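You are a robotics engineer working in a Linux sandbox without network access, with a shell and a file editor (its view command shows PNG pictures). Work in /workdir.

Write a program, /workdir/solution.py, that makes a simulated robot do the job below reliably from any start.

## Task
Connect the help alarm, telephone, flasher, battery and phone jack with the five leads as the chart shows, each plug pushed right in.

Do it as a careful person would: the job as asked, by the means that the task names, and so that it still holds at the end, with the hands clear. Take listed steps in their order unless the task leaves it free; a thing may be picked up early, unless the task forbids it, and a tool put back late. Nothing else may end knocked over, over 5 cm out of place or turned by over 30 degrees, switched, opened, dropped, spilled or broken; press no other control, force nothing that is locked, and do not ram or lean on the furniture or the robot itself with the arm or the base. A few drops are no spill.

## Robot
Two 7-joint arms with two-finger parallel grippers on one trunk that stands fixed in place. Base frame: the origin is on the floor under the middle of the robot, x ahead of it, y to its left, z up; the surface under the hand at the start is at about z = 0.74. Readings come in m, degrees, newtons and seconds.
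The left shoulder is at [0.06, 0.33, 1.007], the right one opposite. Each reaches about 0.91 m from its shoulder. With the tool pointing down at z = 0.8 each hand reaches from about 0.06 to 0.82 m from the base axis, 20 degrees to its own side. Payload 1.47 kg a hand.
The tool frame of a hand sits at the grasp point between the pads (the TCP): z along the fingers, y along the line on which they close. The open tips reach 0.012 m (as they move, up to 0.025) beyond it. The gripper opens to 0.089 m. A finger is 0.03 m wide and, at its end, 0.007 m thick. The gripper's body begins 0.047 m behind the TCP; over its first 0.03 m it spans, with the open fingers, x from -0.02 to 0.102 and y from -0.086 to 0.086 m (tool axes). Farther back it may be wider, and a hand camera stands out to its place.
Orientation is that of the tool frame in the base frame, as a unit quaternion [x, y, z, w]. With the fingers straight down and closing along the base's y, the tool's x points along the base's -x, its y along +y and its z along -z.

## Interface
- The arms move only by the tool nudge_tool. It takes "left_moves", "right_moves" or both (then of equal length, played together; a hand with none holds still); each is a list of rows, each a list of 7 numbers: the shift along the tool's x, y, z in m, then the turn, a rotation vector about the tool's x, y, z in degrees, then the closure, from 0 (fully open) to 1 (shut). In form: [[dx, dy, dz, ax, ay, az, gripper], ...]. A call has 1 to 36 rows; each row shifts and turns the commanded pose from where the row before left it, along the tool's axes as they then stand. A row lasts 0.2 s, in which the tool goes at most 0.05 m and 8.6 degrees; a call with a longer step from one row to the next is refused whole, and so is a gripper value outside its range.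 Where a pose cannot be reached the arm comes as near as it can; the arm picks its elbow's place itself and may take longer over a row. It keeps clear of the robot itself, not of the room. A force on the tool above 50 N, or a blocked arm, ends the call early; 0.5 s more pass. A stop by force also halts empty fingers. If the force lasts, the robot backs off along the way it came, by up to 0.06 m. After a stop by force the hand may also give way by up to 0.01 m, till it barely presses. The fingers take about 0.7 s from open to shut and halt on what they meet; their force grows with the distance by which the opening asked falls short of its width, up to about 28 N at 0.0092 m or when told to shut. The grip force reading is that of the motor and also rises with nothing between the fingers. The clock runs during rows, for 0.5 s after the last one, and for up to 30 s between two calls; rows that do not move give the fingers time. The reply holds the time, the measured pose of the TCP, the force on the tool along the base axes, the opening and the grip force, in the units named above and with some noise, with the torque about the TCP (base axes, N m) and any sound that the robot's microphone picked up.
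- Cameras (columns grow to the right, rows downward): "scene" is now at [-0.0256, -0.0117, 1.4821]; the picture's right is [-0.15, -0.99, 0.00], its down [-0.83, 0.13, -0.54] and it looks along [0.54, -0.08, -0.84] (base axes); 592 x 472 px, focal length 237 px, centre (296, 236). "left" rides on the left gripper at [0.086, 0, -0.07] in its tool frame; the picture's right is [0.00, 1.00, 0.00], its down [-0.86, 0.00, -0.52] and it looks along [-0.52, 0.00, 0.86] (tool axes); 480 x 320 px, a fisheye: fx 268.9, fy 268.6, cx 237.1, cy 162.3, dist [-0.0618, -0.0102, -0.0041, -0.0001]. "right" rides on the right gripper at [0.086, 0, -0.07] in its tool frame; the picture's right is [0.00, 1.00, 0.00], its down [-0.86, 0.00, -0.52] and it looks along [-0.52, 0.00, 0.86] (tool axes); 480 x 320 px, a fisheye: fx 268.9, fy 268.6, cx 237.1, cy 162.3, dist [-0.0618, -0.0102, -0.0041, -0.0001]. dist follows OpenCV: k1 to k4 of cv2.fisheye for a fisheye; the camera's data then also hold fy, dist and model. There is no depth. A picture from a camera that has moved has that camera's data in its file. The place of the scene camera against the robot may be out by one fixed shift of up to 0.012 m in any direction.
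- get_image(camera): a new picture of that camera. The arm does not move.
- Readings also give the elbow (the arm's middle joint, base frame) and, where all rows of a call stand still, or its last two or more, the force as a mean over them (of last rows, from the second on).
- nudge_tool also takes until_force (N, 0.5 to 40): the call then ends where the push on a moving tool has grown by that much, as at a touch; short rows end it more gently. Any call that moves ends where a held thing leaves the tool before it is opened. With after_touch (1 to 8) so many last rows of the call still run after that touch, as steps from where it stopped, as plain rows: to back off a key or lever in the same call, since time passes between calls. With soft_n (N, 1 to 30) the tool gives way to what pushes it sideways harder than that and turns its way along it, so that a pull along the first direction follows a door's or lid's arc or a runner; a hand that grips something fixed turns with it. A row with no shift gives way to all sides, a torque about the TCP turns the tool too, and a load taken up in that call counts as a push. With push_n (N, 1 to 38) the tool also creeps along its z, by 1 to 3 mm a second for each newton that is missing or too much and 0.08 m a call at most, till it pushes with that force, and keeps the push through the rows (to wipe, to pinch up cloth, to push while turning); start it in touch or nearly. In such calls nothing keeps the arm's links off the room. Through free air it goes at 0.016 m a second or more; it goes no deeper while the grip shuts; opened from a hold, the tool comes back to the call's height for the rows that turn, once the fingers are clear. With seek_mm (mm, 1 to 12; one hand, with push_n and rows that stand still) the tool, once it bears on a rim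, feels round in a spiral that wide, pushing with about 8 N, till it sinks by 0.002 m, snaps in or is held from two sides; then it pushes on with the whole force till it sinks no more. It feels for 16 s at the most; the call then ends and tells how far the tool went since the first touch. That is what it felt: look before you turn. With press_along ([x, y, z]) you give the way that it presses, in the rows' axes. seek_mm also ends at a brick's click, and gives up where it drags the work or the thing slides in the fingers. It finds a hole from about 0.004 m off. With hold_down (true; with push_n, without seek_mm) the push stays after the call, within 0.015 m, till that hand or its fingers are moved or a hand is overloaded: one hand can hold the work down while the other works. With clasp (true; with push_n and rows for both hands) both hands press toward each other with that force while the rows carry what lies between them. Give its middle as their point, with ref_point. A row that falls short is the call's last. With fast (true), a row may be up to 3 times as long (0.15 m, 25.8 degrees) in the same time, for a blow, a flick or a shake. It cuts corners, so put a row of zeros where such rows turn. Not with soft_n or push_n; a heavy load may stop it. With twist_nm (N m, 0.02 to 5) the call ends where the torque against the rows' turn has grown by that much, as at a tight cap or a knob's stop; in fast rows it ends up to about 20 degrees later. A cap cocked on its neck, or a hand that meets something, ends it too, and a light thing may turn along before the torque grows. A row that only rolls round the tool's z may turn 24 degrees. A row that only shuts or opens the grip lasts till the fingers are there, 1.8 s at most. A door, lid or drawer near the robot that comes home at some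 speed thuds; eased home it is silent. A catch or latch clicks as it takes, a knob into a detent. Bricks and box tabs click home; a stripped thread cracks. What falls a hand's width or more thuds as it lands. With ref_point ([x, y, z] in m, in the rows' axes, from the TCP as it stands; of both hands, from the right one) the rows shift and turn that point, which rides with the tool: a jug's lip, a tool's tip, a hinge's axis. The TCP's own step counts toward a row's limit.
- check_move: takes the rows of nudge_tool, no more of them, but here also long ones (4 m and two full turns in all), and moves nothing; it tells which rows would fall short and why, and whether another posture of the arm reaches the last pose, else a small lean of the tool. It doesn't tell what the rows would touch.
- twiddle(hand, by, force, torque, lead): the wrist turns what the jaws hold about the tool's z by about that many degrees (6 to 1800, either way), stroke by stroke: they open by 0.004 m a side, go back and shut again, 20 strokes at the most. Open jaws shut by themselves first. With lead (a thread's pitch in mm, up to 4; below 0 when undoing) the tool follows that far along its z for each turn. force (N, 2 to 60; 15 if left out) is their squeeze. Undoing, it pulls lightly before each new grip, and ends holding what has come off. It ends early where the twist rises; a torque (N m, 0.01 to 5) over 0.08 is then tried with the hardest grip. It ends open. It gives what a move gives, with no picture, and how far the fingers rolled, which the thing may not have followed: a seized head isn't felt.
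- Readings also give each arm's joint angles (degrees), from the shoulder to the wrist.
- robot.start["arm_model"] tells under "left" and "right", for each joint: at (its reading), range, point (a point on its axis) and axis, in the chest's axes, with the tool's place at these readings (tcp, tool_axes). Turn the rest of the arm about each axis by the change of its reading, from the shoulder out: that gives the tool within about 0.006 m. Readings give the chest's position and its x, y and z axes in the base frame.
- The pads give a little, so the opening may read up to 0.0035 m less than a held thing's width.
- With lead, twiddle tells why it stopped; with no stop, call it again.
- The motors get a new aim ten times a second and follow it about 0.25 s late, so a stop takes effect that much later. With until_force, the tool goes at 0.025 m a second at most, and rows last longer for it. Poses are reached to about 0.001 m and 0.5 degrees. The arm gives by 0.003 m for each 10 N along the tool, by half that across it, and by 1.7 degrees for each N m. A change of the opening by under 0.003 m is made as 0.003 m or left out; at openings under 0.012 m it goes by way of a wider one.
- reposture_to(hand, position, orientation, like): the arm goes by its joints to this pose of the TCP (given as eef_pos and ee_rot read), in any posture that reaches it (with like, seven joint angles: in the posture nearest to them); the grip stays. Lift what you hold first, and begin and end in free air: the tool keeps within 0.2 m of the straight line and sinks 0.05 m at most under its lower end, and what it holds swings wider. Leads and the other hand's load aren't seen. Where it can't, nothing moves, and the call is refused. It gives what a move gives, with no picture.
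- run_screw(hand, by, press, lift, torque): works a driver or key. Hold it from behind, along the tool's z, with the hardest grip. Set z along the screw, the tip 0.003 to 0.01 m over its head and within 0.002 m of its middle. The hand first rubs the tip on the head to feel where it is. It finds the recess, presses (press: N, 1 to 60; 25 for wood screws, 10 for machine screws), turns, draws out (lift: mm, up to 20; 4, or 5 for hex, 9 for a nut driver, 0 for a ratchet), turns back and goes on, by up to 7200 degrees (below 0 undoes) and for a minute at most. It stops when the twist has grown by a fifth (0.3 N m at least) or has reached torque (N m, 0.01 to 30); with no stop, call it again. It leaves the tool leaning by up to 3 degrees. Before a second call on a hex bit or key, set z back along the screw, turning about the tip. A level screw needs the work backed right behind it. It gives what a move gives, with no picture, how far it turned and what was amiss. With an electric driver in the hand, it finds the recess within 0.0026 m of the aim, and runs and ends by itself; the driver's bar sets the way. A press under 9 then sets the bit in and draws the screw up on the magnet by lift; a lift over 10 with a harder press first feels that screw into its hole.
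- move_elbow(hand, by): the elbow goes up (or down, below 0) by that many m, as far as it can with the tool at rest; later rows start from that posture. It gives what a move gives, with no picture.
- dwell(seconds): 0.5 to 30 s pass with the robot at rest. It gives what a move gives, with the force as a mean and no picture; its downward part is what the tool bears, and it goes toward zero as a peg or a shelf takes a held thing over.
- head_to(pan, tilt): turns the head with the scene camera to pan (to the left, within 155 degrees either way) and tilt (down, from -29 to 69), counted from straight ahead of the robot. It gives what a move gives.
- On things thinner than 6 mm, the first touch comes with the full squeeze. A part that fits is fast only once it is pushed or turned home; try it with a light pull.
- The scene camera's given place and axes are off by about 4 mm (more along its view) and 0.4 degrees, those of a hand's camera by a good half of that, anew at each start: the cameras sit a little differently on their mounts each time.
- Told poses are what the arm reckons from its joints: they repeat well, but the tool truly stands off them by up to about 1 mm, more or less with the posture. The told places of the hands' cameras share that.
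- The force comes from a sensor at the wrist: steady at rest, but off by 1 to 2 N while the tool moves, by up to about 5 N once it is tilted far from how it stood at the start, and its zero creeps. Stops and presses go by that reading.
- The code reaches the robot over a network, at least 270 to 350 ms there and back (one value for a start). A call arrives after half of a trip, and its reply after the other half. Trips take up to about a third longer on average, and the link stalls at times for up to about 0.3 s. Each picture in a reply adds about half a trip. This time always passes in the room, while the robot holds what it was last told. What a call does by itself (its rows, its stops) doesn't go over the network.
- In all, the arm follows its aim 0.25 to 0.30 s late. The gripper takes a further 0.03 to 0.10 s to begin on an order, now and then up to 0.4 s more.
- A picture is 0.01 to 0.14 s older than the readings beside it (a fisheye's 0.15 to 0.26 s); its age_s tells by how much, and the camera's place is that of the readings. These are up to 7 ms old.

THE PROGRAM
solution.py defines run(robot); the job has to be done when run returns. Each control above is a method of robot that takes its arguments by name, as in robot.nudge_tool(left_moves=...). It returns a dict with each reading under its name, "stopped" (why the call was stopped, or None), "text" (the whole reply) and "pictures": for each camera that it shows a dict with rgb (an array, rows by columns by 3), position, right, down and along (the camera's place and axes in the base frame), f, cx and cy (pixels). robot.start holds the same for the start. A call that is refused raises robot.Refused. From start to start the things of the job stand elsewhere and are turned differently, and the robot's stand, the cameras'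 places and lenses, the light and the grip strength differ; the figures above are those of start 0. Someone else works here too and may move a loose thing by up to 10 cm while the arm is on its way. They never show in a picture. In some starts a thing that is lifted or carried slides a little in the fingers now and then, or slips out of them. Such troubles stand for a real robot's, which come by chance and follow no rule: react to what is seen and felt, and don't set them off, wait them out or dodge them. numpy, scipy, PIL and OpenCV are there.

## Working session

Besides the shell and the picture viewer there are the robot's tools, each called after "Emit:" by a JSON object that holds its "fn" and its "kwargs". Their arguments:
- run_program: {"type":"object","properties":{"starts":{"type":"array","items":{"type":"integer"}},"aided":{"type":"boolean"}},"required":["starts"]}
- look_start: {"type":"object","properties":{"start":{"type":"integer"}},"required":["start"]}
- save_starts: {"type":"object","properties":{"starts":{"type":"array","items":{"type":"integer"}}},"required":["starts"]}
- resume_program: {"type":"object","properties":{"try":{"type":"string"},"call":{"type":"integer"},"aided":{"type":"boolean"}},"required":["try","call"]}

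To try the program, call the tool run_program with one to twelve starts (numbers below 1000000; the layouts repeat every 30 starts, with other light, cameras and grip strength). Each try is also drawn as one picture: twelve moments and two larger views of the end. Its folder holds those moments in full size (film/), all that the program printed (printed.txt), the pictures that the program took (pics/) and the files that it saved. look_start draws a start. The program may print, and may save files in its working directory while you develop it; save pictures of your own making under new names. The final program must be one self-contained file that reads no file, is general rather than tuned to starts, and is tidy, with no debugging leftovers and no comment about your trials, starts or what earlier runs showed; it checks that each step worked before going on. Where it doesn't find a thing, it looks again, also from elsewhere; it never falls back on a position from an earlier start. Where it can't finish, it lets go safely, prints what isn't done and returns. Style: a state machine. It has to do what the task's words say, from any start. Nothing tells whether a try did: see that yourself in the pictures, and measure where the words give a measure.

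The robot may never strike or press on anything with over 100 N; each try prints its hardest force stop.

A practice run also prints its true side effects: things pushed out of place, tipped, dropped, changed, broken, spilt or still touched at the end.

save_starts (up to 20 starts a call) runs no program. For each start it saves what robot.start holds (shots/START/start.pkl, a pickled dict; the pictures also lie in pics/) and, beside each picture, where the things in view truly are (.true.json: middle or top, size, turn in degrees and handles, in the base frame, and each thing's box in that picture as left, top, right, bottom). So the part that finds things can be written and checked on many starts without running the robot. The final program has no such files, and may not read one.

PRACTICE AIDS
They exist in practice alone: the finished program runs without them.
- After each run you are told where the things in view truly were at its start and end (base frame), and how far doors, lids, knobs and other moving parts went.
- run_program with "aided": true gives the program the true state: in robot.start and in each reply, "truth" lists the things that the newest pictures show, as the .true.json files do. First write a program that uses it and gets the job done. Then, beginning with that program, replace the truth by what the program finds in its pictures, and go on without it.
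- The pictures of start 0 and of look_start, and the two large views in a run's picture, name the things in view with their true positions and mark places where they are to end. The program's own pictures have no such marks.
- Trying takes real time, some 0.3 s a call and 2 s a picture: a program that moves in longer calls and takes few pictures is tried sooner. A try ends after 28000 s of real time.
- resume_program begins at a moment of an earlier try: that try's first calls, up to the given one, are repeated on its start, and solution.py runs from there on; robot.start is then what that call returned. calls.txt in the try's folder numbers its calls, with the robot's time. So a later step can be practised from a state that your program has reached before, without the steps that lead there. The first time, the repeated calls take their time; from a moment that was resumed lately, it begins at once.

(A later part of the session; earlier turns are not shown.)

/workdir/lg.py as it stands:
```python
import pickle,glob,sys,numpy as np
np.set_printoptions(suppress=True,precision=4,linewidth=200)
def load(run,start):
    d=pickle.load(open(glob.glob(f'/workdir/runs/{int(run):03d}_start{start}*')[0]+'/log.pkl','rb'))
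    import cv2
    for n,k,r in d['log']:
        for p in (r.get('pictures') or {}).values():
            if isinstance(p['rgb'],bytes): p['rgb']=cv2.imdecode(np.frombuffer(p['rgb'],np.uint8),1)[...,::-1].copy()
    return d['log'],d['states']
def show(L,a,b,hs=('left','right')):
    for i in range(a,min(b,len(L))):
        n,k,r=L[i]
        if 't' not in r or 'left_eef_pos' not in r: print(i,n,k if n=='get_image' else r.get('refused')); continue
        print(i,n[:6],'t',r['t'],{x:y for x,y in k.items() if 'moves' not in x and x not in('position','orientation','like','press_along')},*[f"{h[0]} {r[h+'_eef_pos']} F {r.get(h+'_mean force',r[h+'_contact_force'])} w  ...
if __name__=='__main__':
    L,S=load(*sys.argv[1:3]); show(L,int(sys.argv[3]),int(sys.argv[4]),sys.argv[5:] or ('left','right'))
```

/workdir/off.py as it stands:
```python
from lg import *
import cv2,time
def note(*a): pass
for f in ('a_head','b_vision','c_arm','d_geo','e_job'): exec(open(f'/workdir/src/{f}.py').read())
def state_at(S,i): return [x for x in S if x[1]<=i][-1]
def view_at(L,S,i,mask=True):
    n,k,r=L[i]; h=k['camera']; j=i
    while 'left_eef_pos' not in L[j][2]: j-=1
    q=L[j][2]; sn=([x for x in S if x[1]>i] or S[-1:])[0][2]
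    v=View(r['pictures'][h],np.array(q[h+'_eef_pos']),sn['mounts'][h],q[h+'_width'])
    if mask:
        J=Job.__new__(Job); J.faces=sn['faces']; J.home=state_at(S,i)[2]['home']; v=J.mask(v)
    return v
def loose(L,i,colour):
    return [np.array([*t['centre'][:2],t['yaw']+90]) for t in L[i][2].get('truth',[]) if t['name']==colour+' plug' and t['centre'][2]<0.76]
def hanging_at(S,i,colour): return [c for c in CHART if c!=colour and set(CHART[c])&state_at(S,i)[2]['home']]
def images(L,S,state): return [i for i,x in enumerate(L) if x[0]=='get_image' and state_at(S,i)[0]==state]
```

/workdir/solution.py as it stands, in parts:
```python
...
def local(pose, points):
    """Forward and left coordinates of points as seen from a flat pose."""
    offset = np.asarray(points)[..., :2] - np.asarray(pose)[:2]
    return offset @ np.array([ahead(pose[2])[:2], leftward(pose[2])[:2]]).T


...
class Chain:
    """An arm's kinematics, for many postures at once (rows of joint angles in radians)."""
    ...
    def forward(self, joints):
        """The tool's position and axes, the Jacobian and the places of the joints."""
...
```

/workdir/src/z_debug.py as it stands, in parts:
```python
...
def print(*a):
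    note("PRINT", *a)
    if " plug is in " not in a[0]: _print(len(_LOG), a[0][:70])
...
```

```bash
cd /workdir && python3 nt.py 22 48 15 45 | cut -c1-200; python3 nt.py 22 48 270 302 | cut -c1-200;python3 nt.py 22 48 380 412 | cut -c1-200; python3 nt.py 22 59 80 104 | cut -c1-200; python3 - <<'E'
from lg import *
for s,c in ((48,34),(48,295),(59,101)):
    L,S=load(22,s)
    print(L[c][2]['text'][:1200]); print()
E
```

```text
  16 land [7 0.0000 0.0010 0.0310] 0.0005
  17 centre [1.3832 1.3519] 1.50 0.82 1.00
  18 grip 0.0154 0.0005
  21 align [ 0.0008 -0.0009  0.    ] 0.85
HOLD call 21 t 50 real 118
  24 hold [-2.97  1.77  6.17] [1.1676 0.5559 0.4842] [-0.7 -0.2 -4.4]
  25 hold [ 6.33 -1.84 16.84] [0.1676 0.8559 0.6842] [ -7.3858   1.7692 -17.3931]
  26 hold [ 7.01 -2.76 19.71] [0.0676 0.8559 0.7842] [ -8.0576   1.868  -20.5887]
  27 hold [ 3.55 -1.23 22.16] [0.1676 0.8559 0.7842] [ -7.7867   1.4943 -21.6039]
  27 held [95. 84.] [-0.1045  0.109  -0.0243]
  28 align [ 0.0001 -0.0001  0.    ] 0.83
    push -2.9:-0,-0,-0 | -0.2:0,-0,-0 | -0.2:0,-0,-0 | -0.2:0,-0,-0 | -0.2:0,-0,-0 | -0.2:0,-0,-0 | -0.2:0,-0,-0 | -0.2:0,-0,-0 | -0.2:0,-0,0 | -0.2:0,-0,-0 | -0.2:0,-0,-0 | -0.2:0,-0,-0 | -0.2:0,-0,-
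BACK_OFF call 43 t 95 real 233
    push -0.2:0,-0,-0
  271 order [[grey hel 0.87] [blue hel 1.23] [yellow fla 1.65] [yellow hel 2.89] [grey pho 3.42] [blue tel 3.46]]
HOVER call 271 t 606 real 1636 grey [help alarm LINE] right [ 0.5232  0.0689 26.4   ] None [7 0.0000 0.0010 0.0310] 0.0000 [  -4.   34.   60.   90.  -34.   68. -145.]
  276 hover [-0.0007 -0.0006  0.6   ]
  276 landings [0 0 0 0 0 0 0 0 0 0 0 0 0]
LAND call 276 t 624 real 1660
  278 land [7 0.0070 0.0010 0.0310] 0.0001
  280 centre [0.5 0.3] 0.0000 0.84 1.00
  281 grip 0.0154 0.0005
  284 align [ 0.0011 -0.0014  0.    ] 0.86
HOLD call 284 t 647 real 1741
  287 hold [-2.36  0.77  4.87] [ 1.0426 -0.367   0.4842] [-0.4  0.  -2.6]
  288 hold [ 5.13 -2.45 16.93] [ 0.2426 -0.067   0.7842] [ -7.3629   1.8333 -16.2542]
  289 hold [ 4.7  -2.25 20.69] [ 0.1426 -0.067   0.8842] [ -8.4449   1.859  -19.687 ]
  289 held [95. 84.] [0.0128 0.0805 0.0066]
  290 align [-0.0001 -0.0001  0.    ] 0.82
    push -2.5:0,0,-0 | -1.0:0,0,-0 | -1.0:0,0,-0 | -1.0:0,0,-0 | -1.0:0,0,0 | -1.0:0,0,-0 | -1.0:0,0,0 | -1.0:0,0,0 | -1.0:0,0,0 | -1.0:0,0,0
BACK_OFF call 301 t 683 real 1839
    push -1.0:0,0,0
  381 order [[grey hel 0.91] [yellow hel 0.93] [yellow fla 1.84] [blue hel 2.22] [blue tel 3.46] [grey pho 4.31]]
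HOVER call 381 t 830 real 2283 grey [help alarm LINE] left [ 0.5216  0.1658 36.7   ] None [7 0.0000 0.0010 0.0310] 0.40 [ -18.    0.   41.  117.   -7.   59. -117.]
  385 hover [ 0.0021  0.0003 -1.1   ]
  385 landings [0 0 0 0 0 0 0 0 0 0 0 0 5]
LAND call 385 t 842 real 2299
  387 land [7 0.0130 0.0010 0.0310] -0.0001
  389 centre [0.4679 0.4358] 1.50 0.86 1.00
  390 grip 0.0154 -0.0003
  393 align [ 0.0022 -0.0009  0.    ] 0.93
HOLD call 393 t 862 real 2362
  396 hold [-1.13 -0.89  3.35] [ 0.2452  0.1136 -0.1158] [-0.3  0.2 -3.9]
  397 hold [ 4.98  3.04 12.92] [-1.3548 -0.9864 -0.4158] [ -5.1102  -2.8515 -17.2609]
  398 hold [ 7.06  3.73 16.97] [-1.6548 -1.1864 -0.3158] [ -6.5156  -3.3791 -22.8226]
  399 hold [ 3.98  1.72 20.22] [-1.5548 -1.1864 -0.3158] [ -6.5955  -2.9767 -25.1108]
  399 held [95. 84.] [ 0.0236  0.128  -0.0229]
  400 align [0.     0.0001 0.    ] 0.91
    push -2.9:-0,-0,-0 | 2.3:0,0,-0 | 3.4:2,-0,-1 | 6.6:4,0,-1 | 8.3:8,1,2 | 9.2:11,0,3 | 11.9:13,0,2 | 14.0:13,-0,1* | 14.0:18,1,3*
  81 order [[black bat 1.05] [grey hel 1.51] [red bat 1.96] [grey pho 2.65] [yellow hel 2.67] [blue hel 3.60] [blue tel 4.26] [red hel 4.70]]
HOVER call 81 t 178 real 434 black [battery 5 V] left [ 0.3941 -0.0042 79.2   ] None [7 0.0000 0.0010 0.0310] 0.0000 [ 62.   5. -14. 110.  -5.  69. -51.]
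  86 hover [ 0.0003  0.0012 -0.7   ]
  86 landings [8 25 3 35 92 156 0 281 316 0 232 68 0]
LAND call 86 t 198 real 462
  88 land [7 0.0000 0.0010 0.0310] -0.0000
  89 centre [-2.4116  0.8574] -3.00 0.76 0.88
  90 grip 0.0127 -0.0000
  93 align [-0.0013  0.0008  0.    ] 1.22
HOLD call 93 t 221 real 539
  96 hold [-2.14 -0.43  4.  ] [ 0.8693 -0.281  -0.3158] [-0.3 -0.2 -2.6]
  97 hold [ 5.41  3.78 15.27] [ 0.0693 -0.781  -0.4158] [ -7.1585  -2.5283 -16.2929]
  98 hold [ 5.84  3.49 19.77] [-0.1307 -0.881  -0.4158] [ -8.3248  -2.4916 -20.4168]
  99 hold [ 4.55  2.16 21.7 ] [-0.1307 -0.781  -0.4158] [ -8.3     -2.1885 -21.6172]
  99 held [105. -20.] [-0.0068  0.0261  0.0232]
  100 align [-0.      0.0001  0.    ] 1.21
    push -8.6:0,0,0 | -8.7:0,0,0 | -8.7:0,0,0
BACK_OFF call 104 t 247 real 616
    push -8.7:0,0,0
t: 80.9
left_eef_pos: [0.6934, 0.1485, 0.8509]
left_ee_rot: [0.762, -0.598, 0.206, 0.139]
left_contact_force: [3.5, -1.2, 22.0]
left_mean force: [3.33, -1.32, 22.04]
left_wrist_torque: [-0.07, -0.04, 0.01]
left_width: 0.0
left_finger_force: 22.1
left_joint angles: [9.0, 35.8, 0.8, 92.0, 37.0, 44.4, -91.8]
left_elbow: [0.2709, 0.296, 1.214]
right_eef_pos: [0.5637, 0.1606, 0.7979]
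right_ee_rot: [0.069, 0.996, -0.001, 0.061]
right_contact_force: [-0.1, 0.2, 0.1]
right_mean force: [-0.02, 0.15, 0.17]
right_wrist_torque: [-0.04, -0.02, -0.01]
right_width: 0.0147
right_finger_force: 28.0
right_joint angles: [26.1, 61.1, 36.6, 61.2, -41.4, 64.7, -108.7]
right_elbow: [0.2949, -0.1801, 1.1121]
right joints allow a turn about the tool's z of: [0.0, -70.0]
chest position: [-0.0004, -0.0001, 1.007]
chest axes: [[1.0, 0.0, 0.0004], [0.0, 1.0, 0.0001], [-0.0004, -0.0001, 1.0]]
head pan, tilt: [5.2, 57.3]

t: 674.9
left_eef_pos: [0.6926, 0.1479, 0.851]
left_ee_rot: [0.761, -0.598, 0.208, 0.143]
left_contact_force: [5.2, -2.5, 20.6]
left_mean force: [5.08, -2.56, 20.63]
left_wrist_torque: [-0.03, -0.02, 0.02]
left_width: 0.0
left_finger_force: 22.8
left_joint angles: [9.4, 35.6, 0.3, 92.3, 38.1, 44.5, -92.6]
left_elbow: [0.27, 0.295, 1.2151]
right_eef_pos: [0.5619, 0.1607, 0.7984]
right_ee_rot: [0.067, 0.996, -0.006, 0.059]
right_contact_force: [-0.1, 0.2, -0.5]
right_mean force: [-0.2, 0.38, -0.37]
right_wrist_torque: [-0.04, -0.03, 0.01]
right_width: 0.0147
right_finger_force: 28.2
right_joint angles: [26.7, 61.2, 36.1, 60.6, -40.9, 65.5, -109.1]
right_elbow: [0.294, -0.1779, 1.1111]
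right joints allow a turn about the tool's z of: [0.0, -60.0]
chest position: [-0.0003, -0.0002, 1.007]
chest axes: [[1.0, 0.0, 0.0004], [0.0, 1.0, 0.0002], [-0.0004, -0.0002, 1.0]]
head pan, tilt: [5.2, 57.3]

t: 242.4
left_eef_pos: [0.5481, -0.1134, 0.7973]
left_ee_rot: [-0.096, 0.994, 0.008, 0.06]
left_contact_force: [-0.5, 0.1, -0.2]
left_mean force: [-0.5, 0.02, -0.16]
left_wrist_torque: [-0.01, -0.08, 0.0]
left_width: 0.0127
left_finger_force: 28.0
left_joint angles: [43.6, 45.1, 0.4, 80.9, -7.8, 50.4, -120.3]
left_elbow: [0.237, 0.161, 1.1762]
right_eef_pos: [0.6897, -0.0771, 0.8557]
right_ee_rot: [0.747, 0.616, 0.202, -0.147]
right_contact_force: [4.8, 1.9, 21.9]
right_mean force: [4.69, 1.95, 21.91]
right_wrist_torque: [0.05, -0.01, 0.05]
right_width: 0.0
right_finger_force: 22.8
right_joint angles: [4.3, 39.0, 15.0, 88.4, 24.0, 41.3, -80.6]
right_elbow: [0.2819, -0.3, 1.203]
left joints allow a turn about the tool's z of: [70.0, 0.0]
chest position: [-0.0004, -0.0001, 1.007]
chest axes: [[1.0, 0.0, 0.0004], [0.0, 1.0, -0.0001], [-0.0004, 0.0001, 1.0]]
head pan, tilt: [-0.2, 59.6]
```

```bash
cd /workdir && python3 nt.py 22 50 410 540 | cut -c1-200; python3 lg.py 22 50 478 494 left | cut -c1-200
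```

```text
    push 14.1:14,1,2* | 14.6:18,0,2*
  416 PRINT the blue plug is in LINE of the telephone
SURVEY call 416 t 978 real 2487
  424 order [[grey pho 0.0193]]
HOVER call 424 t 987 real 2510 grey [phone jack LINE] left [0.4755 0.1756 8.5   ] [0.4518 0.3203 5.96  ] [0 -0.0880 0.0008 0.0180] 1.26 [  78.  -30.  -44.  136.  -22.   68. -125.]
  428 hover [-0.0032  0.0009 -2.    ]
  428 holds [[-0.0250 3] [-0.0360 44] [-0.0480 149] [-0.0600 253] [-0.0720 255] [-0.0880 258]]
  428 PRINT HOVER: the grey plug is out of reach
RECOVER call 428 t 999 real 2527
SURVEY call 428 t 999 real 2527
  436 order [[grey pho 0.0194]]
HOVER call 436 t 1010 real 2549 grey [phone jack LINE] left [0.4727 0.1756 9.4   ] [0.4521 0.3203 5.84  ] [0 -0.0880 0.0008 0.0180] 1.25 [  77.  -30.  -43.  137.  -22.   68. -124.]
  440 hover [0.0044 0.0026 1.3   ]
  440 holds [[-0.0250 3] [-0.0360 12] [-0.0480 95] [-0.0600 222] [-0.0720 273] [-0.0880 251]]
  440 PRINT HOVER: the grey plug is out of reach
RECOVER call 440 t 1022 real 2566
SURVEY call 440 t 1022 real 2566
  448 order [[grey pho 0.0193]]
HOVER call 448 t 1032 real 2588 grey [phone jack LINE] left [0.4729 0.1757 7.2   ] [0.4506 0.3377 7.86  ] [2 0.0000 0.0010 0.0310] 0.70 [ -87.   21.  115.  125.  -22.   64. -134.]
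  452 hover [0.0022 0.0006 0.    ]
  452 landings [0 0 0 0 0 0 0 0 0 0 0 0 0]
LAND call 452 t 1045 real 2606
  454 land [2 0.0000 0.0010 0.0310] 0.0009
  455 centre [0.7997 0.4209] 1.50 0.86 1.00
  456 grip 0.0147 0.0009
LAY call 458 t 1066 real 2697
  460 ! nudge_tool [row 4 l changed]
SURVEY call 462 t 1082 real 2734
  469 order [[grey pho -0.99]]
HOVER call 469 t 1091 real 2755 grey [phone jack LINE] left [ 0.4498  0.3364 48.5   ] [  0.3523   0.2832 -19.94  ] [13 0.0000 0.0010 0.0310] 3.00 [  44.  -28.  -34.  140.  -31.   61. -105.]
  473 hover [0.0021 0.0042 1.9   ]
  473 landings [0 0 0 0 0 0 0 0 0 0 0 0 0]
LAND call 473 t 1103 real 2772
  475 land [13 0.0000 0.0010 0.0310] -0.0002
  476 centre [ 0.1989 -0.0419] -3.00 0.83 1.00
  477 grip 0.0151 -0.0002
LAY call 479 t 1122 real 2834
  483 ! nudge_tool stopped in row 2 (left hand): the arm was blocked (forearm on something outside); the commanded pose is now the measured one None
  483 ! clinging
  486 ! nudge_tool stopped in row 2 (left hand): the arm was blocked (forearm on something outside); the commanded pose is now the measured one None
  486 ! clinging
  489 ! nudge_tool stopped in row 3 (left hand): the arm was blocked (forearm on something outside); the commanded pose is now the measured one None
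  489 ! clinging
SURVEY call 492 t 1156 real 2905
  499 order [[grey pho -0.98]]
HOVER call 499 t 1164 real 2935 grey [phone jack LINE] right [ 0.3454  0.2843 43.8   ] [  0.4465   0.2566 -20.28  ] [2 0.0000 0.0010 0.0310] 0.0000 [  39.   55.   62.   53.  -48.   90. -140.]
  504 hover [-0.0013 -0.0007 -1.3   ]
  504 landings [0 0 0 0 0 0 0 0 0 1 0 0 31]
LAND call 504 t 1194 real 2978
  506 land [2 0.0070 0.0010 0.0310] -0.0006
  508 centre [5.6 0.3] 0.0000 0.84 1.00
  510 centre [-0.1 -0. ] 0.0000 0.85 1.00
  511 grip 0.0151 -0.0000
LAY call 513 t 1218 real 3058
SURVEY call 517 t 1236 real 3103
  525 order [[grey pho -0.99]]
HOVER call 525 t 1251 real 3136 grey [phone jack LINE] left [ 0.448   0.2559 13.3   ] [0.4218 0.318  5.58  ] [13 0.0000 0.0010 0.0310] 1.31 [  25.  -25.  -10.  144.  -14.   51. -143.]
  529 hover [ 0.0032  0.0019 -1.9   ]
  529 landings [0 0 0 0 0 0 0 0 0 0 0 0 13]
LAND call 529 t 1261 real 3151
  531 land [13 0.0070 0.0010 0.0310] -0.0000
  533 centre [-0.9007  0.0366] 1.50 0.83 1.00
  534 grip 0.0147 0.0001
LAY call 536 t 1281 real 3216
SURVEY call 540 t 1297 real 3260
478 nudge_ t 1121.9 {'until_force': 4.0} l [0.3421, 0.287, 0.8186] F [0.5, 0.8, 0.0] w 0.0151  
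479 nudge_ t 1124.7 {'until_force': 4.0} l [0.342, 0.2868, 0.7814] F [0.7, 0.66, 0.14] w 0.0151  
480 nudge_ t 1127.0 {'until_force': 3.0} l [0.3419, 0.287, 0.77] F [0.52, 0.66, 0.21] w 0.0151  
481 nudge_ t 1128.7 {} l [0.3419, 0.2869, 0.7701] F [0.49, 0.76, 0.33] w 0.0441  
482 nudge_ t 1132.3 {'until_force': 4.0} l [0.3402, 0.2886, 0.8295] F [0.5, 0.9, 0.3] w 0.0441 stopped in row 2 (left hand): the arm was blocked (forearm on somethin 
483 nudge_ t 1134.2 {} l [0.3399, 0.2882, 0.829] F [0.61, 0.81, 0.27] w 0.0141  
484 nudge_ t 1136.7 {'until_force': 4.0} l [0.3702, 0.2914, 0.8304] F [0.46, 0.79, 0.26] w 0.0141  
485 nudge_ t 1140.0 {'until_force': 4.0} l [0.3688, 0.2945, 0.8574] F [0.5, 0.8, 0.1] w 0.0141 stopped in row 2 (left hand): the arm was blocked (forearm on somethin 
486 nudge_ t 1141.4 {} l [0.3688, 0.2945, 0.8575] F [0.57, 0.73, 0.07] w 0.0141  
487 nudge_ t 1143.9 {'until_force': 4.0} l [0.3988, 0.2973, 0.8578] F [0.53, 0.74, 0.0] w 0.0141  
488 nudge_ t 1149.4 {'until_force': 4.0} l [0.3974, 0.2994, 0.9395] F [0.5, 0.8, 0.0] w 0.0141 stopped in row 3 (left hand): the arm was blocked (forearm on somethin 
489 nudge_ t 1150.9 {} l [0.3974, 0.2994, 0.9395] F [0.55, 0.82, 0.14] w 0.0141  
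490 nudge_ t 1153.3 {'until_force': 4.0} l [0.4274, 0.3026, 0.9394] F [0.59, 0.72, 0.28] w 0.0141  
491 nudge_ t 1156.0 {'until_force': 4.0} l [0.427, 0.3029, 0.9701] F [0.45, 0.8, -0.01] w 0.0141  
492 repost t 1158.1 {'hand': 'left'} l [0.3685, 0.1814, 0.9998] F [0.5, 0.4, 0.2] w 0.0141  
493 nudge_ t 1160.2 {} l [0.37, 0.1813, 1.0001] F [0.52, 0.66, 0.12] w 0.0888  
```

```bash
cd /workdir && cat rj.py | head -30; cat > sc.py <<'E'
import glob,pickle,sys,numpy as np,os,re
os.chdir('/tmp'); sys.path.insert(0,'/workdir')
import solution as M
np.set_printoptions(suppress=True,precision=3,linewidth=200)
out=[]
for d in sorted(glob.glob('/workdir/runs/01[89]*')+glob.glob('/workdir/runs/02*')):
    if not os.path.exists(d+'/log.pkl'): continue
    D=pickle.load(open(d+'/log.pkl','rb')); L,S=D['log'],D['states']
    if 'arm_model' not in L[0][2]: continue
    ch={h:M.Chain(L[0][2]['arm_model'][h],np.array(L[0][2]['chest position']),s) for h,s in (('left',1),('right',-1))}
    for k,(n,i,sn) in enumerate(S):
        if n in('seat','back_off','regrip'):
            r=L[i-1][2]; P={}
            for h in ch:
                pos,ax,_,pts=ch[h].forward(np.radians(r[h+'_joint angles'])[None])
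                P[h]=[p[0] for p in pts]+[pos[0]]
            a=sn['task']['arm']; o='left' if a=='right' else 'right'
            def seg(h,i,j): return np.linspace(P[h][i],P[h][j],40)
            def dist(x,y): return np.linalg.norm(x[:,None]-y,axis=2).min()
            out.append((round(dist(seg(a,3,5),seg(o,3,5)),3),round(dist(seg(a,5,7),seg(o,3,5)),3),round(dist(seg(a,5,7),seg(o,5,7)),3),d[-12:],i,n,a,np.array(r[a+'_elbow']),P[a][5],r.get(a+" joints allow a turn about the tool's z of")))
print(np.array(P[a]))
for x in sorted(out,key=lambda x:min(x[:2]))[:32]: print(*x)
print()
for x in sorted(out,key=lambda x:abs(x[7][1]))[:22]: print(*x)
E
python3 sc.py
```

```text
from off import *
import types
def job_at(L,S,i):
    """the job as it stood at the CHOOSE at call i"""
    k=[n for n,x in enumerate(S) if x[0]=='choose' and x[1]==i][0]; sn=S[k][2]; a=S[k-1][1]
    J=Job(types.SimpleNamespace(start=L[0][2])); j=i-1
    while 'left_eef_pos' not in L[j][2]: j-=1
    J.rig.readings=L[j][2]; J.faces=sn['faces']; J.row=J.rig.left.chain.row=J.rig.right.chain.row=sn['row']
    J.home=set(sn['home']); J.pushed=set(J.home)
    J.idx=[n for n in range(a,i) if L[n][0]=='get_image']
    J.views=[view_at(L,S,n,False) for n in J.idx]
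    J.locate_plugs()
    return J
[[0.06  0.33  1.007]
 [0.06  0.33  1.007]
 [0.216 0.555 1.112]
 [0.26  0.53  1.099]
 [0.586 0.415 1.036]
 [0.586 0.415 1.036]
 [0.66  0.373 0.947]
 [0.676 0.372 0.798]]
0.147 0.147 0.137 /022_start48 343 back_off right [ 0.192 -0.08   1.102] [0.467 0.128 1.036] [320.0, 0.0]
0.149 0.149 0.138 /022_start48 314 back_off right [ 0.196 -0.085  1.108] [0.467 0.126 1.036] [320.0, 0.0]
0.149 0.149 0.134 /022_start48 365 back_off right [ 0.196 -0.083  1.103] [0.47  0.125 1.036] [40.0, 0.0]
0.151 0.151 0.136 /022_start48 330 back_off right [ 0.196 -0.085  1.108] [0.469 0.124 1.034] [320.0, -10.0]
0.155 0.155 0.141 /022_start59 117 back_off left [0.173 0.093 1.147] [ 0.457 -0.083  1.036] [0.0, -160.0]
0.155 0.155 0.146 /022_start59 156 back_off left [0.17  0.092 1.147] [ 0.452 -0.086  1.035] [0.0, -330.0]
0.156 0.156 0.143 /022_start59 128 back_off left [0.173 0.093 1.147] [ 0.455 -0.084  1.034] [0.0, -330.0]
0.156 0.156 0.14 /022_start59 146 back_off left [0.177 0.095 1.148] [ 0.458 -0.081  1.034] [0.0, -100.0]
0.162 0.162 0.13 /022_start48 71 back_off right [ 0.295 -0.178  1.108] [0.5   0.099 1.039] [0.0, -70.0]
0.166 0.162 0.129 /022_start48 173 seat left [0.251 0.148 1.144] [ 0.489 -0.088  1.037] [40.0, -150.0]
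0.166 0.163 0.124 /021_start45 235 seat left [0.236 0.172 1.188] [ 0.462 -0.052  1.039] [50.0, -340.0]
0.163 0.163 0.13 /022_start48 56 back_off right [ 0.295 -0.18   1.111] [0.499 0.098 1.042] [50.0, -70.0]
0.163 0.163 0.132 /022_start48 82 back_off right [ 0.293 -0.178  1.113] [0.496 0.099 1.04 ] [230.0, -50.0]
0.163 0.163 0.129 /022_start48 301 back_off right [ 0.294 -0.178  1.111] [0.5   0.098 1.04 ] [0.0, -60.0]
0.164 0.164 0.13 /022_start48 99 back_off right [ 0.296 -0.181  1.11 ] [0.5   0.096 1.04 ] [30.0, -70.0]
0.165 0.165 0.129 /022_start48 43 back_off right [ 0.295 -0.18   1.112] [0.501 0.095 1.04 ] [0.0, -70.0]
0.17 0.165 0.123 /022_start48 257 seat right [ 0.249 -0.242  1.22 ] [ 0.478 -0.048  1.038] [60.0, 0.0]
0.17 0.165 0.125 /022_start50 147 seat right [ 0.171 -0.14   1.207] [ 0.473 -0.197  1.037] [30.0, -360.0]
0.165 0.165 0.142 /022_start59 104 back_off left [0.237 0.161 1.176] [ 0.469 -0.063  1.038] [70.0, 0.0]
0.171 0.166 0.127 /021_start45 147 seat right [ 0.17  -0.145  1.212] [ 0.463 -0.221  1.034] [30.0, -360.0]
0.17 0.166 0.13 /022_start53 365 seat left [0.215 0.174 1.208] [ 0.427 -0.048  1.037] [60.0, -340.0]
0.169 0.167 0.127 /021_start46 158 seat left [0.243 0.16  1.169] [ 0.473 -0.07   1.037] [60.0, -340.0]
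0.171 0.167 0.122 /022_start50 275 seat left [0.24  0.184 1.194] [ 0.476 -0.025  1.04 ] [70.0, -330.0]
0.171 0.169 0.134 /022_start53 280 seat right [ 0.127 -0.195  1.263] [ 0.391 -0.236  1.035] [30.0, -360.0]
0.173 0.169 0.128 /022_start55 307 seat left [0.242 0.171 1.181] [ 0.474 -0.05   1.037] [50.0, -350.0]
0.174 0.17 0.117 /022_start54 401 seat right [ 0.289 -0.252  1.18 ] [ 0.502 -0.011  1.038] [340.0, -60.0]
0.181 0.171 0.123 /022_start54 166 seat right [ 0.185 -0.136  1.195] [ 0.488 -0.216  1.037] [20.0, -360.0]
0.175 0.171 0.128 /022_start54 247 seat left [0.24  0.171 1.183] [ 0.472 -0.047  1.035] [50.0, -340.0]
0.175 0.171 0.12 /022_start54 391 regrip right [ 0.287 -0.252  1.183] [ 0.498 -0.011  1.04 ] [340.0, -70.0]
0.182 0.172 0.12 /021_start46 73 seat right [ 0.185 -0.159  1.216] [ 0.474 -0.242  1.035] [30.0, -360.0]
0.18 0.173 0.123 /022_start59 237 seat right [ 0.292 -0.281  1.187] [ 0.491 -0.033  1.037] [360.0, -60.0]
0.182 0.175 0.119 /021_start46 201 seat left [0.222 0.232 1.237] [0.464 0.077 1.037] [60.0, -360.0]

0.147 0.147 0.137 /022_start48 343 back_off right [ 0.192 -0.08   1.102] [0.467 0.128 1.036] [320.0, 0.0]
0.149 0.149 0.134 /022_start48 365 back_off right [ 0.196 -0.083  1.103] [0.47  0.125 1.036] [40.0, 0.0]
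0.151 0.151 0.136 /022_start48 330 back_off right [ 0.196 -0.085  1.108] [0.469 0.124 1.034] [320.0, -10.0]
0.149 0.149 0.138 /022_start48 314 back_off right [ 0.196 -0.085  1.108] [0.467 0.126 1.036] [320.0, 0.0]
0.155 0.155 0.146 /022_start59 156 back_off left [0.17  0.092 1.147] [ 0.452 -0.086  1.035] [0.0, -330.0]
0.155 0.155 0.141 /022_start59 117 back_off left [0.173 0.093 1.147] [ 0.457 -0.083  1.036] [0.0, -160.0]
0.156 0.156 0.143 /022_start59 128 back_off left [0.173 0.093 1.147] [ 0.455 -0.084  1.034] [0.0, -330.0]
0.156 0.156 0.14 /022_start59 146 back_off left [0.177 0.095 1.148] [ 0.458 -0.081  1.034] [0.0, -100.0]
0.181 0.171 0.123 /022_start54 166 seat right [ 0.185 -0.136  1.195] [ 0.488 -0.216  1.037] [20.0, -360.0]
0.17 0.165 0.125 /022_start50 147 seat right [ 0.171 -0.14   1.207] [ 0.473 -0.197  1.037] [30.0, -360.0]
0.171 0.166 0.127 /021_start45 147 seat right [ 0.17  -0.145  1.212] [ 0.463 -0.221  1.034] [30.0, -360.0]
0.166 0.162 0.129 /022_start48 173 seat left [0.251 0.148 1.144] [ 0.489 -0.088  1.037] [40.0, -150.0]
0.199 0.183 0.119 /021_start47 152 seat right [ 0.276 -0.156  1.115] [ 0.617 -0.131  1.036] [20.0, -360.0]
0.182 0.172 0.12 /021_start46 73 seat right [ 0.185 -0.159  1.216] [ 0.474 -0.242  1.035] [30.0, -360.0]
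0.169 0.167 0.127 /021_start46 158 seat left [0.243 0.16  1.169] [ 0.473 -0.07   1.037] [60.0, -340.0]
0.165 0.165 0.142 /022_start59 104 back_off left [0.237 0.161 1.176] [ 0.469 -0.063  1.038] [70.0, 0.0]
0.416 0.57 0.478 /022_start53 94 seat right [ 0.15  -0.168  1.24 ] [ 0.403 -0.304  1.037] [40.0, -350.0]
0.436 0.581 0.507 /021_start45 29 seat right [ 0.199 -0.17   1.216] [ 0.463 -0.315  1.037] [40.0, -350.0]
0.175 0.171 0.128 /022_start54 247 seat left [0.24  0.171 1.183] [ 0.472 -0.047  1.035] [50.0, -340.0]
0.173 0.169 0.128 /022_start55 307 seat left [0.242 0.171 1.181] [ 0.474 -0.05   1.037] [50.0, -350.0]
0.166 0.163 0.124 /021_start45 235 seat left [0.236 0.172 1.188] [ 0.462 -0.052  1.039] [50.0, -340.0]
0.17 0.166 0.13 /022_start53 365 seat left [0.215 0.174 1.208] [ 0.427 -0.048  1.037] [60.0, -340.0]
```

```bash
cd /workdir && cat > wl.py <<'E'
import glob,pickle,sys,numpy as np,os,re
os.chdir('/tmp'); sys.path.insert(0,'/workdir')
import solution as M
np.set_printoptions(suppress=True,precision=3,linewidth=200)
out=[]
for d in sorted(glob.glob('/workdir/runs/01[0-9]*')+glob.glob('/workdir/runs/02*')):
    if not os.path.exists(d+'/log.pkl'): continue
    D=pickle.load(open(d+'/log.pkl','rb')); L,S=D['log'],D['states']
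    if 'arm_model' not in L[0][2] or len(S[-1])<3 or 'row' not in S[-1][2]: continue
    ch=M.Chain(L[0][2]['arm_model']['left'],np.array(L[0][2]['chest position']),1); row=S[-1][2]['row']
    best=(-1,)
    for i,(n,k,r) in enumerate(L):
        if 'left_joint angles' not in r: continue
        pos,ax,_,pts=ch.forward(np.radians(r['left_joint angles'])[None])
        e=M.local(row,pts[3][0]); w=M.local(row,pts[5][0])
        if 'blocked' in str(r.get('stopped')): print('BLOCK',d[-12:],i,r['stopped'][17:80],row,'elbow',e,round(pts[3][0][2],3),'wrist',w,round(pts[5][0][2],3),np.array(r['left_joint angles']))
        best=max(best,(e[1],i,e,pts[3][0][2],w),key=lambda x:x[0])
    out.append((d[-12:],row,*best))
for x in sorted(out,key=lambda x:-x[2])[:14]: print(*x[:2],*x[3:])
E
python3 wl.py; python3 - <<'E'
import sys; sys.path.insert(0,'/workdir')
from lg import *
L,S=load(22,50)
for i in list(range(469,492)):
    r=L[i][2]
    if 'left_elbow' in r: print(i,r['left_joint angles'],r['left_elbow'],r['left_eef_pos'])
E
ls runs/022_start50/film
```

```text
BLOCK /011_start34 64 (left hand): the arm was blocked (hand on something outside); t [ 0.638  0.011 -7.016] elbow [-0.349  0.198] 1.136 wrist [-0.018  0.118] 1.05 [ 16.2  54.2   5.5  63.   26.1  47.  -71.6]
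BLOCK /011_start34 103 (left hand): the arm was blocked (hand on something outside); t [ 0.638  0.011 -7.016] elbow [-0.348  0.199] 1.136 wrist [-0.017  0.118] 1.052 [ 15.9  54.3   6.   62.5  26.3  48.9 -74.9]
BLOCK /015_start38 443 (left hand): the arm was blocked (forearm on something outside) [0.586 0.039 9.673] elbow [-0.521  0.53 ] 1.256 wrist [-0.232  0.382] 1.122 [  47.5  -38.8  -50.3  155.8  -35.6   56.7 -143.9]
BLOCK /015_start38 444 (left hand): the arm was blocked (forearm on something outside) [0.586 0.039 9.673] elbow [-0.527  0.518] 1.262 wrist [-0.232  0.376] 1.136 [  44.2  -37.6  -45.5  154.6  -32.2   58.9 -146.1]
BLOCK /015_start38 466 (left hand): the arm was blocked (forearm on something outside) [0.586 0.039 9.673] elbow [-0.51   0.522] 1.263 wrist [-0.283  0.352] 1.056 [  49.3  -36.3  -50.2  169.4  -50.1   32.4 -154.1]
BLOCK /015_start38 467 (left hand): the arm was blocked (forearm on something outside) [0.586 0.039 9.673] elbow [-0.518  0.53 ] 1.256 wrist [-0.284  0.351] 1.066 [  48.8  -39.1  -48.4  169.   -48.9   35.9 -154.7]
BLOCK /022_start50 482 (left hand): the arm was blocked (forearm on something outside) [0.559 0.01  6.138] elbow [-0.538  0.527] 1.249 wrist [-0.286  0.375] 1.056 [  44.5  -41.4  -50.5  171.6  -51.8   35.8 -158.6]
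BLOCK /022_start50 485 (left hand): the arm was blocked (forearm on something outside) [0.559 0.01  6.138] elbow [-0.529  0.518] 1.257 wrist [-0.262  0.368] 1.085 [  45.7  -39.   -46.5  165.3  -43.7   39.3 -163.4]
BLOCK /022_start50 488 (left hand): the arm was blocked (forearm on something outside) [0.559 0.01  6.138] elbow [-0.536  0.521] 1.253 wrist [-0.236  0.359] 1.168 [  46.2  -41.6  -38.2  153.1  -32.6   54.3 -169.4]
/015_start38 [0.586 0.039 9.673] 465 [-0.505  0.531] 1.2582250596445002 [-0.28   0.355]
/015_start86 [ 0.531 -0.079 -4.281] 26 [-0.415  0.529] 1.2455396935724 [-0.205  0.25 ]
/022_start50 [0.559 0.01  6.138] 483 [-0.537  0.527] 1.2488086723141572 [-0.286  0.376]
/014_start34 [ 0.638  0.012 -7.031] 398 [-0.521  0.517] 1.086432250783078 [-0.237  0.326]
/021_start70 [0.614 0.051 5.36 ] 425 [-0.524  0.517] 1.2385116079879972 [-0.291  0.255]
/021_start44 [ 0.572 -0.005  3.018] 361 [-0.504  0.514] 1.2626206494271255 [-0.191  0.362]
/021_start45 [ 0.575 -0.037 -2.269] 354 [-0.48   0.512] 1.2493427606170857 [-0.173  0.348]
/015_start37 [ 0.668  0.01  -4.71 ] 387 [-0.518  0.508] 1.1429314690796477 [-0.256  0.316]
022_start100 [0.613 0.051 5.802] 317 [-0.498  0.505] 1.2494455952794843 [-0.199  0.325]
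/022_start59 [0.553 0.124 6.283] 439 [-0.449  0.505] 1.1728294261958974 [-0.143  0.402]
/015_start40 [0.613 0.052 5.157] 428 [-0.539  0.504] 1.244986583816187 [-0.293  0.255]
/021_start67 [ 0.666  0.012 -4.655] 423 [-0.515  0.504] 1.1485389933957033 [-0.254  0.313]
/014_start88 [ 0.691  0.047 12.149] 558 [-0.387  0.502] 1.23234301971616 [-0.114  0.402]
/022_start97 [ 0.669  0.012 -4.664] 336 [-0.517  0.502] 1.1489424022885664 [-0.257  0.311]
469 [42.7, -27.1, -33.1, 139.8, -29.9, 60.1, -105.4] [0.01, 0.4152, 1.288] [0.4427, 0.3284, 0.9701]
470 [41.9, -20.4, -36.4, 147.2, -32.0, 46.3, -103.3] [0.0342, 0.3952, 1.296] [0.4416, 0.3275, 0.8998]
471 [42.1, -10.9, -39.4, 150.7, -31.9, 33.5, -102.7] [0.0712, 0.3651, 1.3018] [0.4429, 0.3282, 0.8438]
473 [41.5, 3.5, -40.2, 152.2, -25.5, 18.9, -104.0] [0.126, 0.317, 1.297] [0.445, 0.3329, 0.7838]
474 [40.8, 7.3, -38.9, 152.4, -22.7, 15.2, -105.3] [0.14, 0.3039, 1.2921] [0.4448, 0.3318, 0.7685]
476 [40.6, 7.2, -38.9, 152.5, -22.8, 15.0, -105.8] [0.1402, 0.305, 1.2929] [0.4448, 0.3318, 0.7685]
477 [43.3, 3.8, -39.4, 154.3, -28.6, 17.1, -98.7] [0.1261, 0.3131, 1.2972] [0.431, 0.314, 0.7731]
478 [44.7, -37.2, -52.5, 172.1, -52.9, 30.2, -158.2] [-0.019, 0.4661, 1.2601] [0.3421, 0.287, 0.8186]
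479 [47.8, -21.0, -58.3, 172.2, -57.6, 13.7, -154.7] [0.0399, 0.4189, 1.2901] [0.342, 0.2868, 0.7814]
480 [49.4, -14.8, -60.1, 171.9, -57.8, 7.7, -153.9] [0.0619, 0.397, 1.297] [0.3419, 0.287, 0.77]
481 [49.4, -14.8, -60.1, 171.9, -57.8, 7.7, -153.9] [0.0619, 0.397, 1.297] [0.3419, 0.2869, 0.7701]
482 [44.5, -41.4, -50.5, 171.6, -51.8, 35.8, -158.6] [-0.0321, 0.477, 1.249] [0.3402, 0.2886, 0.8295]
483 [44.6, -41.3, -50.8, 171.6, -51.6, 35.6, -158.6] [-0.0309, 0.4769, 1.2491] [0.3399, 0.2882, 0.829]
484 [49.8, -34.2, -54.5, 166.6, -50.3, 31.6, -159.6] [0.003, 0.4641, 1.2672] [0.3702, 0.2914, 0.8304]
485 [45.7, -39.0, -46.5, 165.3, -43.7, 39.3, -163.4] [-0.0223, 0.469, 1.257] [0.3688, 0.2945, 0.8574]
486 [45.8, -39.1, -46.6, 165.3, -43.7, 39.3, -163.4] [-0.0223, 0.469, 1.257] [0.3688, 0.2945, 0.8575]
487 [50.5, -32.1, -51.0, 160.2, -41.4, 35.9, -165.7] [0.0101, 0.4551, 1.273] [0.3988, 0.2973, 0.8578]
488 [46.2, -41.6, -38.2, 153.1, -32.6, 54.3, -169.4] [-0.0301, 0.4712, 1.253] [0.3974, 0.2994, 0.9395]
489 [46.2, -41.6, -38.2, 153.1, -32.6, 54.3, -169.3] [-0.0301, 0.4712, 1.253] [0.3974, 0.2994, 0.9395]
490 [52.8, -36.9, -45.2, 148.1, -34.2, 52.7, -169.5] [0.001, 0.4691, 1.264] [0.4274, 0.3026, 0.9394]
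491 [52.6, -39.2, -42.3, 144.7, -32.4, 58.6, -170.0] [-0.0061, 0.4749, 1.259] [0.427, 0.3029, 0.9701]
00_0s.png
01_46s.png
02_86s.png
03_141s.png
04_215s.png
05_319s.png
06_500s.png
07_696s.png
08_910s.png
09_1066s.png
10_1248s.png
11_1457s.png
```

```bash
cd /workdir && for d in runs/02[012]_*; do echo -n "${d#runs/}: "; grep "^HOVER" $d/notes.txt | sed -E 's/.*real [0-9]+ ([a-z]+) \[([a-z]+).*/\1-\2/' | sort | uniq -c | awk '$1>1{printf "%s x%d  ",$2,$1}'; echo; done; cat st12.py; python3 nt.py 22 50 540 570 | cut -c1-200 | grep HOVER
```

```text
020_start40: 
021_start43: black-battery x2  blue-help x4  grey-help x2  grey-phone x2  
021_start44: black-battery x2  grey-help x3  grey-phone x3  
021_start45: grey-phone x2  
021_start46: grey-phone x2  
021_start47: black-battery x5  yellow-help x2  
021_start67: black-battery x3  yellow-help x4  
021_start70: grey-phone x16  
021_start72: black-battery x2  grey-phone x4  red-help x2  
022_start100: grey-phone x2  yellow-flasher x3  
022_start48: grey-help x3  yellow-help x2  
022_start50: black-battery x2  grey-phone x8  yellow-help x2  
022_start52: blue-telephone x2  red-battery x2  yellow-help x2  
022_start53: black-battery x7  grey-phone x12  yellow-help x2  
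022_start54: blue-help x3  blue-telephone x2  grey-help x2  
022_start55: yellow-flasher x2  yellow-help x2  
022_start59: black-battery x2  
022_start97: black-battery x3  
from st10 import *
import off, types,sys
if len(sys.argv)>1: off.CORE=np.vstack([off.CORE,[.07,0,-.085]])
def nways(J,t):
    route=J.whole_route(t.loose,None,t.hold,t.grip); route.insert(0,at_height(route[0],ENTRY))
    q=t.arm.chain.follow(t.joints[None],route[:-1])[0][-1,0]; h=J.rig.other(t.arm)
    pl=t.arm.chain.swept(q,[route[-2],J.sighting_pose(0)])
    return any(keep_apart(pl,h.chain.swept(j,r)) for r,j in J.ways_to_hold(h,t.end))
for s in (31,32,33,34,35,36,41,49,51,56,57,58):
    L=pickle.load(open(f'runs/009_start{s}/log.pkl','rb')); V=[]
    for n,k,r in L:
        if 'left_eef_pos' in r: last=r
        if n=='get_image' and k['camera']!='scene': h=k['camera']; V.append(View(r['pictures'][h],np.array(last[h+'_eef_pos']),CAMERA_PLACE,0.089))
    J=Job(types.SimpleNamespace(start=L[0][2])); t0=time.time()
    vp=lambda: ''.join('%d'%min(9,c) if c<99 else '-' for f,sd,h in VIEWPOINTS for a in J.rig.arms for c in [a.chain.plan([tool_pose(spot(J.row,f,a.side*sd,h),J.row[2],p) for p in (20,0)])[1]])
    v0=vp(); J.faces=F[s]; J.row=J.rig.left.chain.row=J.rig.right.chain.row=row_of(J.faces); J.views=V; J.plugs=plugs_of(s); out=[]
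    while len(J.home)<10:
        st=J.choose(); t=J.task
        if st!=State.HOVER: out.append('FAIL'); break
        out.append({'black':'k'}.get(t.colour,t.colour[0])+t.end[1][:2]+':'+t.arm.name[0].upper()+('' if t.grip==FIRM_GRIPS[0] else '(%d,%d)'%(t.grip.pitch,t.grip.along*1000))+('' if t.rest is None else '>')+('!' if t.device.holds and t.rest is None and not nways(J,t) else ''))
        J.home.add(t.end); J.plugs[t.colour]=[p for p in J.plugs[t.colour] if p is not t.plug]
    print(s%30,v0 if s==31 else '',vp(),' '.join(out),'%.0fs'%(time.time()-t0))
HOVER call 547 t 1304 real 3285 grey [phone jack LINE] right [ 0.4192  0.3158 32.2   ] [  0.4699   0.1599 -21.52  ] [13 0.0000 0.0010 0.0310] 0.0000 [  42.   61.   61.   43.  -60.   85. -133.]
```

```bash
cd /workdir && grep "^HOVER.*grey \[phone" runs/022_start50/notes.txt runs/021_start72/notes.txt runs/021_start44/notes.txt | sed -E 's/notes.txt.*LINE\]//'; grep "^HOVER.*black \[batt" runs/022_start53/notes.txt runs/021_start47/notes.txt | sed -E 's/notes.txt:HOVER//; s/ t .*V\]//'; python3 - <<'E'
import sys; sys.path.insert(0,'/workdir')
from lg import *
L,S=load(22,50)
print(L[0][2]['arm_model']['left']['range'], S[-1][2]['faces'], S[-1][2]['row'])
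E
head -20 off.py
```

```text
runs/022_start50/ left [0.4755 0.1756 8.5   ] [0.4518 0.3203 5.96  ] [0 -0.0880 0.0008 0.0180] 1.26 [  78.  -30.  -44.  136.  -22.   68. -125.]
runs/022_start50/ left [0.4727 0.1756 9.4   ] [0.4521 0.3203 5.84  ] [0 -0.0880 0.0008 0.0180] 1.25 [  77.  -30.  -43.  137.  -22.   68. -124.]
runs/022_start50/ left [0.4729 0.1757 7.2   ] [0.4506 0.3377 7.86  ] [2 0.0000 0.0010 0.0310] 0.70 [ -87.   21.  115.  125.  -22.   64. -134.]
runs/022_start50/ left [ 0.4498  0.3364 48.5   ] [  0.3523   0.2832 -19.94  ] [13 0.0000 0.0010 0.0310] 3.00 [  44.  -28.  -34.  140.  -31.   61. -105.]
runs/022_start50/ right [ 0.3454  0.2843 43.8   ] [  0.4465   0.2566 -20.28  ] [2 0.0000 0.0010 0.0310] 0.0000 [  39.   55.   62.   53.  -48.   90. -140.]
runs/022_start50/ left [ 0.448   0.2559 13.3   ] [0.4218 0.318  5.58  ] [13 0.0000 0.0010 0.0310] 1.31 [  25.  -25.  -10.  144.  -14.   51. -143.]
runs/022_start50/ right [ 0.4192  0.3158 32.2   ] [  0.4699   0.1599 -21.52  ] [13 0.0000 0.0010 0.0310] 0.0000 [  42.   61.   61.   43.  -60.   85. -133.]
runs/022_start50/ left [  0.467    0.1607 -18.    ] None [7 0.0000 0.0010 0.0310] 0.94 [ -89.   27.  119.  130.  -29.   60. -153.]
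runs/021_start72/ left [ 0.6068  0.1474 50.8   ] [  0.6984   0.3209 -14.56  ] [7 0.0000 0.0010 0.0310] 1.35 [-34.  56.  90.  89. -63.  92. -74.]
runs/021_start72/ left [ 0.6899  0.3122 31.2   ] [  0.6204   0.3234 -15.64  ] [7 0.0000 0.0010 0.0310] 1.08 [ -45.   60.   88.   79.  -67.   91. -114.]
runs/021_start72/ left [ 0.6162  0.3208 28.    ] [  0.6585   0.2288 -14.92  ] [7 0.0000 0.0010 0.0310] 0.75 [ -63.   41.   86.  102.  -49.   75. -119.]
runs/021_start72/ left [  0.6546   0.2279 -17.2   ] None [2 0.0000 0.0010 0.0310] 0.49 [ 57.  43. -70.  84.  41.  79. 149.]
runs/021_start44/ left [ 0.4579  0.1693 18.1   ] [0.4825 0.3106 2.8   ] [0 -0.0880 0.0008 0.0180] 1.13 [ 85. -29. -46. 135. -22.  67. -92.]
runs/021_start44/ left [ 0.4715  0.3154 39.5   ] [  0.4907   0.1895 -24.36  ] [2 0.0000 0.0010 0.0310] 0.82 [-110.   28.  121.  129.  -27.   67. -115.]
runs/021_start44/ left [ 0.4975  0.1923 -7.2   ] None [7 0.0000 0.0010 0.0310] 0.69 [ -89.   24.  114.  126.  -28.   60. -148.]
runs/022_start53/ call 182 right [ 0.3943 -0.1358 57.    ] None [2 0.0000 0.0010 0.0310] 0.87 [ 141.   38. -123.  133.   35.   72.  123.]
runs/022_start53/ call 186 left [ 0.3958 -0.1352 60.5   ] [ 0.4268 -0.2088  3.02  ] [0 -0.0250 0.0035 0.0180] 0.0000 [ 67.  23. -13.  86.   5.  71. -66.]
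runs/022_start53/ call 204 right [ 0.3951 -0.1359 55.3   ] None [7 0.0000 0.0010 0.0310] 1.82 [ -67.   67.  119.  135.  -56.   86. -161.]
runs/022_start53/ call 208 left [ 0.3976 -0.134  60.    ] [ 0.4274 -0.2287  3.02  ] [0 -0.0250 0.0035 0.0180] 0.0500 [ 61.  23.  -6.  86.   2.  71. -65.]
runs/022_start53/ call 226 right [ 0.3934 -0.1369 57.5   ] None [2 0.0000 0.0010 0.0310] 0.86 [ 141.   38. -123.  134.   35.   72.  123.]
runs/022_start53/ call 230 left [ 0.3972 -0.1338 60.    ] [ 0.4254 -0.189   3.08  ] [0 -0.0250 0.0035 0.0180] 0.0000 [ 67.  23. -12.  87.   5.  71. -66.]
runs/022_start53/ call 253 right [ 0.4136 -0.1704 35.4   ] None [7 0.0000 0.0010 0.0310] 0.90 [ 138.   43. -126.  138.   40.   69.  136.]
runs/021_start47/ call 79 right [ 0.5817 -0.0905 66.5   ] None [7 0.0000 0.0010 0.0310] 1.27 [ 72.  26. -60.  98.  30.  67. 117.]
runs/021_start47/ call 83 right [ 0.5829 -0.0873 66.    ] [ 0.659 -0.13  13.92 ] [0 -0.0250 0.0035 0.0180] 1.23 [ 73.  28. -62.  95.  26.  72. 120.]
runs/021_start47/ call 100 right [ 0.5818 -0.0885 68.9   ] None [7 0.0000 0.0010 0.0310] 1.23 [ 72.  26. -60.  97.  31.  67. 115.]
runs/021_start47/ call 104 right [ 0.5839 -0.0865 68.3   ] [ 0.6643 -0.1497 14.34  ] [0 -0.0250 0.0035 0.0180] 0.99 [ 73.  30. -63.  94.  27.  73. 116.]
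runs/021_start47/ call 121 right [ 0.582  -0.0879 69.    ] None [7 0.0000 0.0010 0.0310] 1.29 [ 72.  26. -59.  97.  30.  67. 115.]
[[-175.0, 175.0], [-116.0, 118.0], [-175.0, 175.0], [-3.0, 181.0], [-175.0, 175.0], [-95.0, 178.0], [-175.0, 175.0]] {'help alarm': array([ 0.5509,  0.0058, 13.26  ]), 'battery': array([ 0.5788, -0.1956,  8.58  ]), 'flasher': array([ 0.5974, -0.3462,  6.52  ]), 'telephone': array([0.538 , 0.2239, 6.96  ]), 'phone jack': array([0.5207, 0.3672, 6.42  ])} [0.559  0.0105 6.1384]
from lg import *
import cv2,time
def note(*a): pass
for f in ('a_head','b_vision','c_arm','d_geo','e_job'): exec(open(f'/workdir/src/{f}.py').read())
def state_at(S,i): return [x for x in S if x[1]<=i][-1]
def view_at(L,S,i,mask=True):
    n,k,r=L[i]; h=k['camera']; j=i
    while 'left_eef_pos' not in L[j][2]: j-=1
    q=L[j][2]; sn=([x for x in S if x[1]>i] or S[-1:])[0][2]
    v=View(r['pictures'][h],np.array(q[h+'_eef_pos']),sn['mounts'][h],q[h+'_width'])
    if mask:
        J=Job.__new__(Job); J.faces=sn['faces']; J.home=state_at(S,i)[2]['home']; v=J.mask(v)
    return v
def loose(L,i,colour):
    return [np.array([*t['centre'][:2],t['yaw']+90]) for t in L[i][2].get('truth',[]) if t['name']==colour+' plug' and t['centre'][2]<0.76]
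def hanging_at(S,i,colour): return [c for c in CHART if c!=colour and set(CHART[c])&state_at(S,i)[2]['home']]
def images(L,S,state): return [i for i,x in enumerate(L) if x[0]=='get_image' and state_at(S,i)[0]==state]
```

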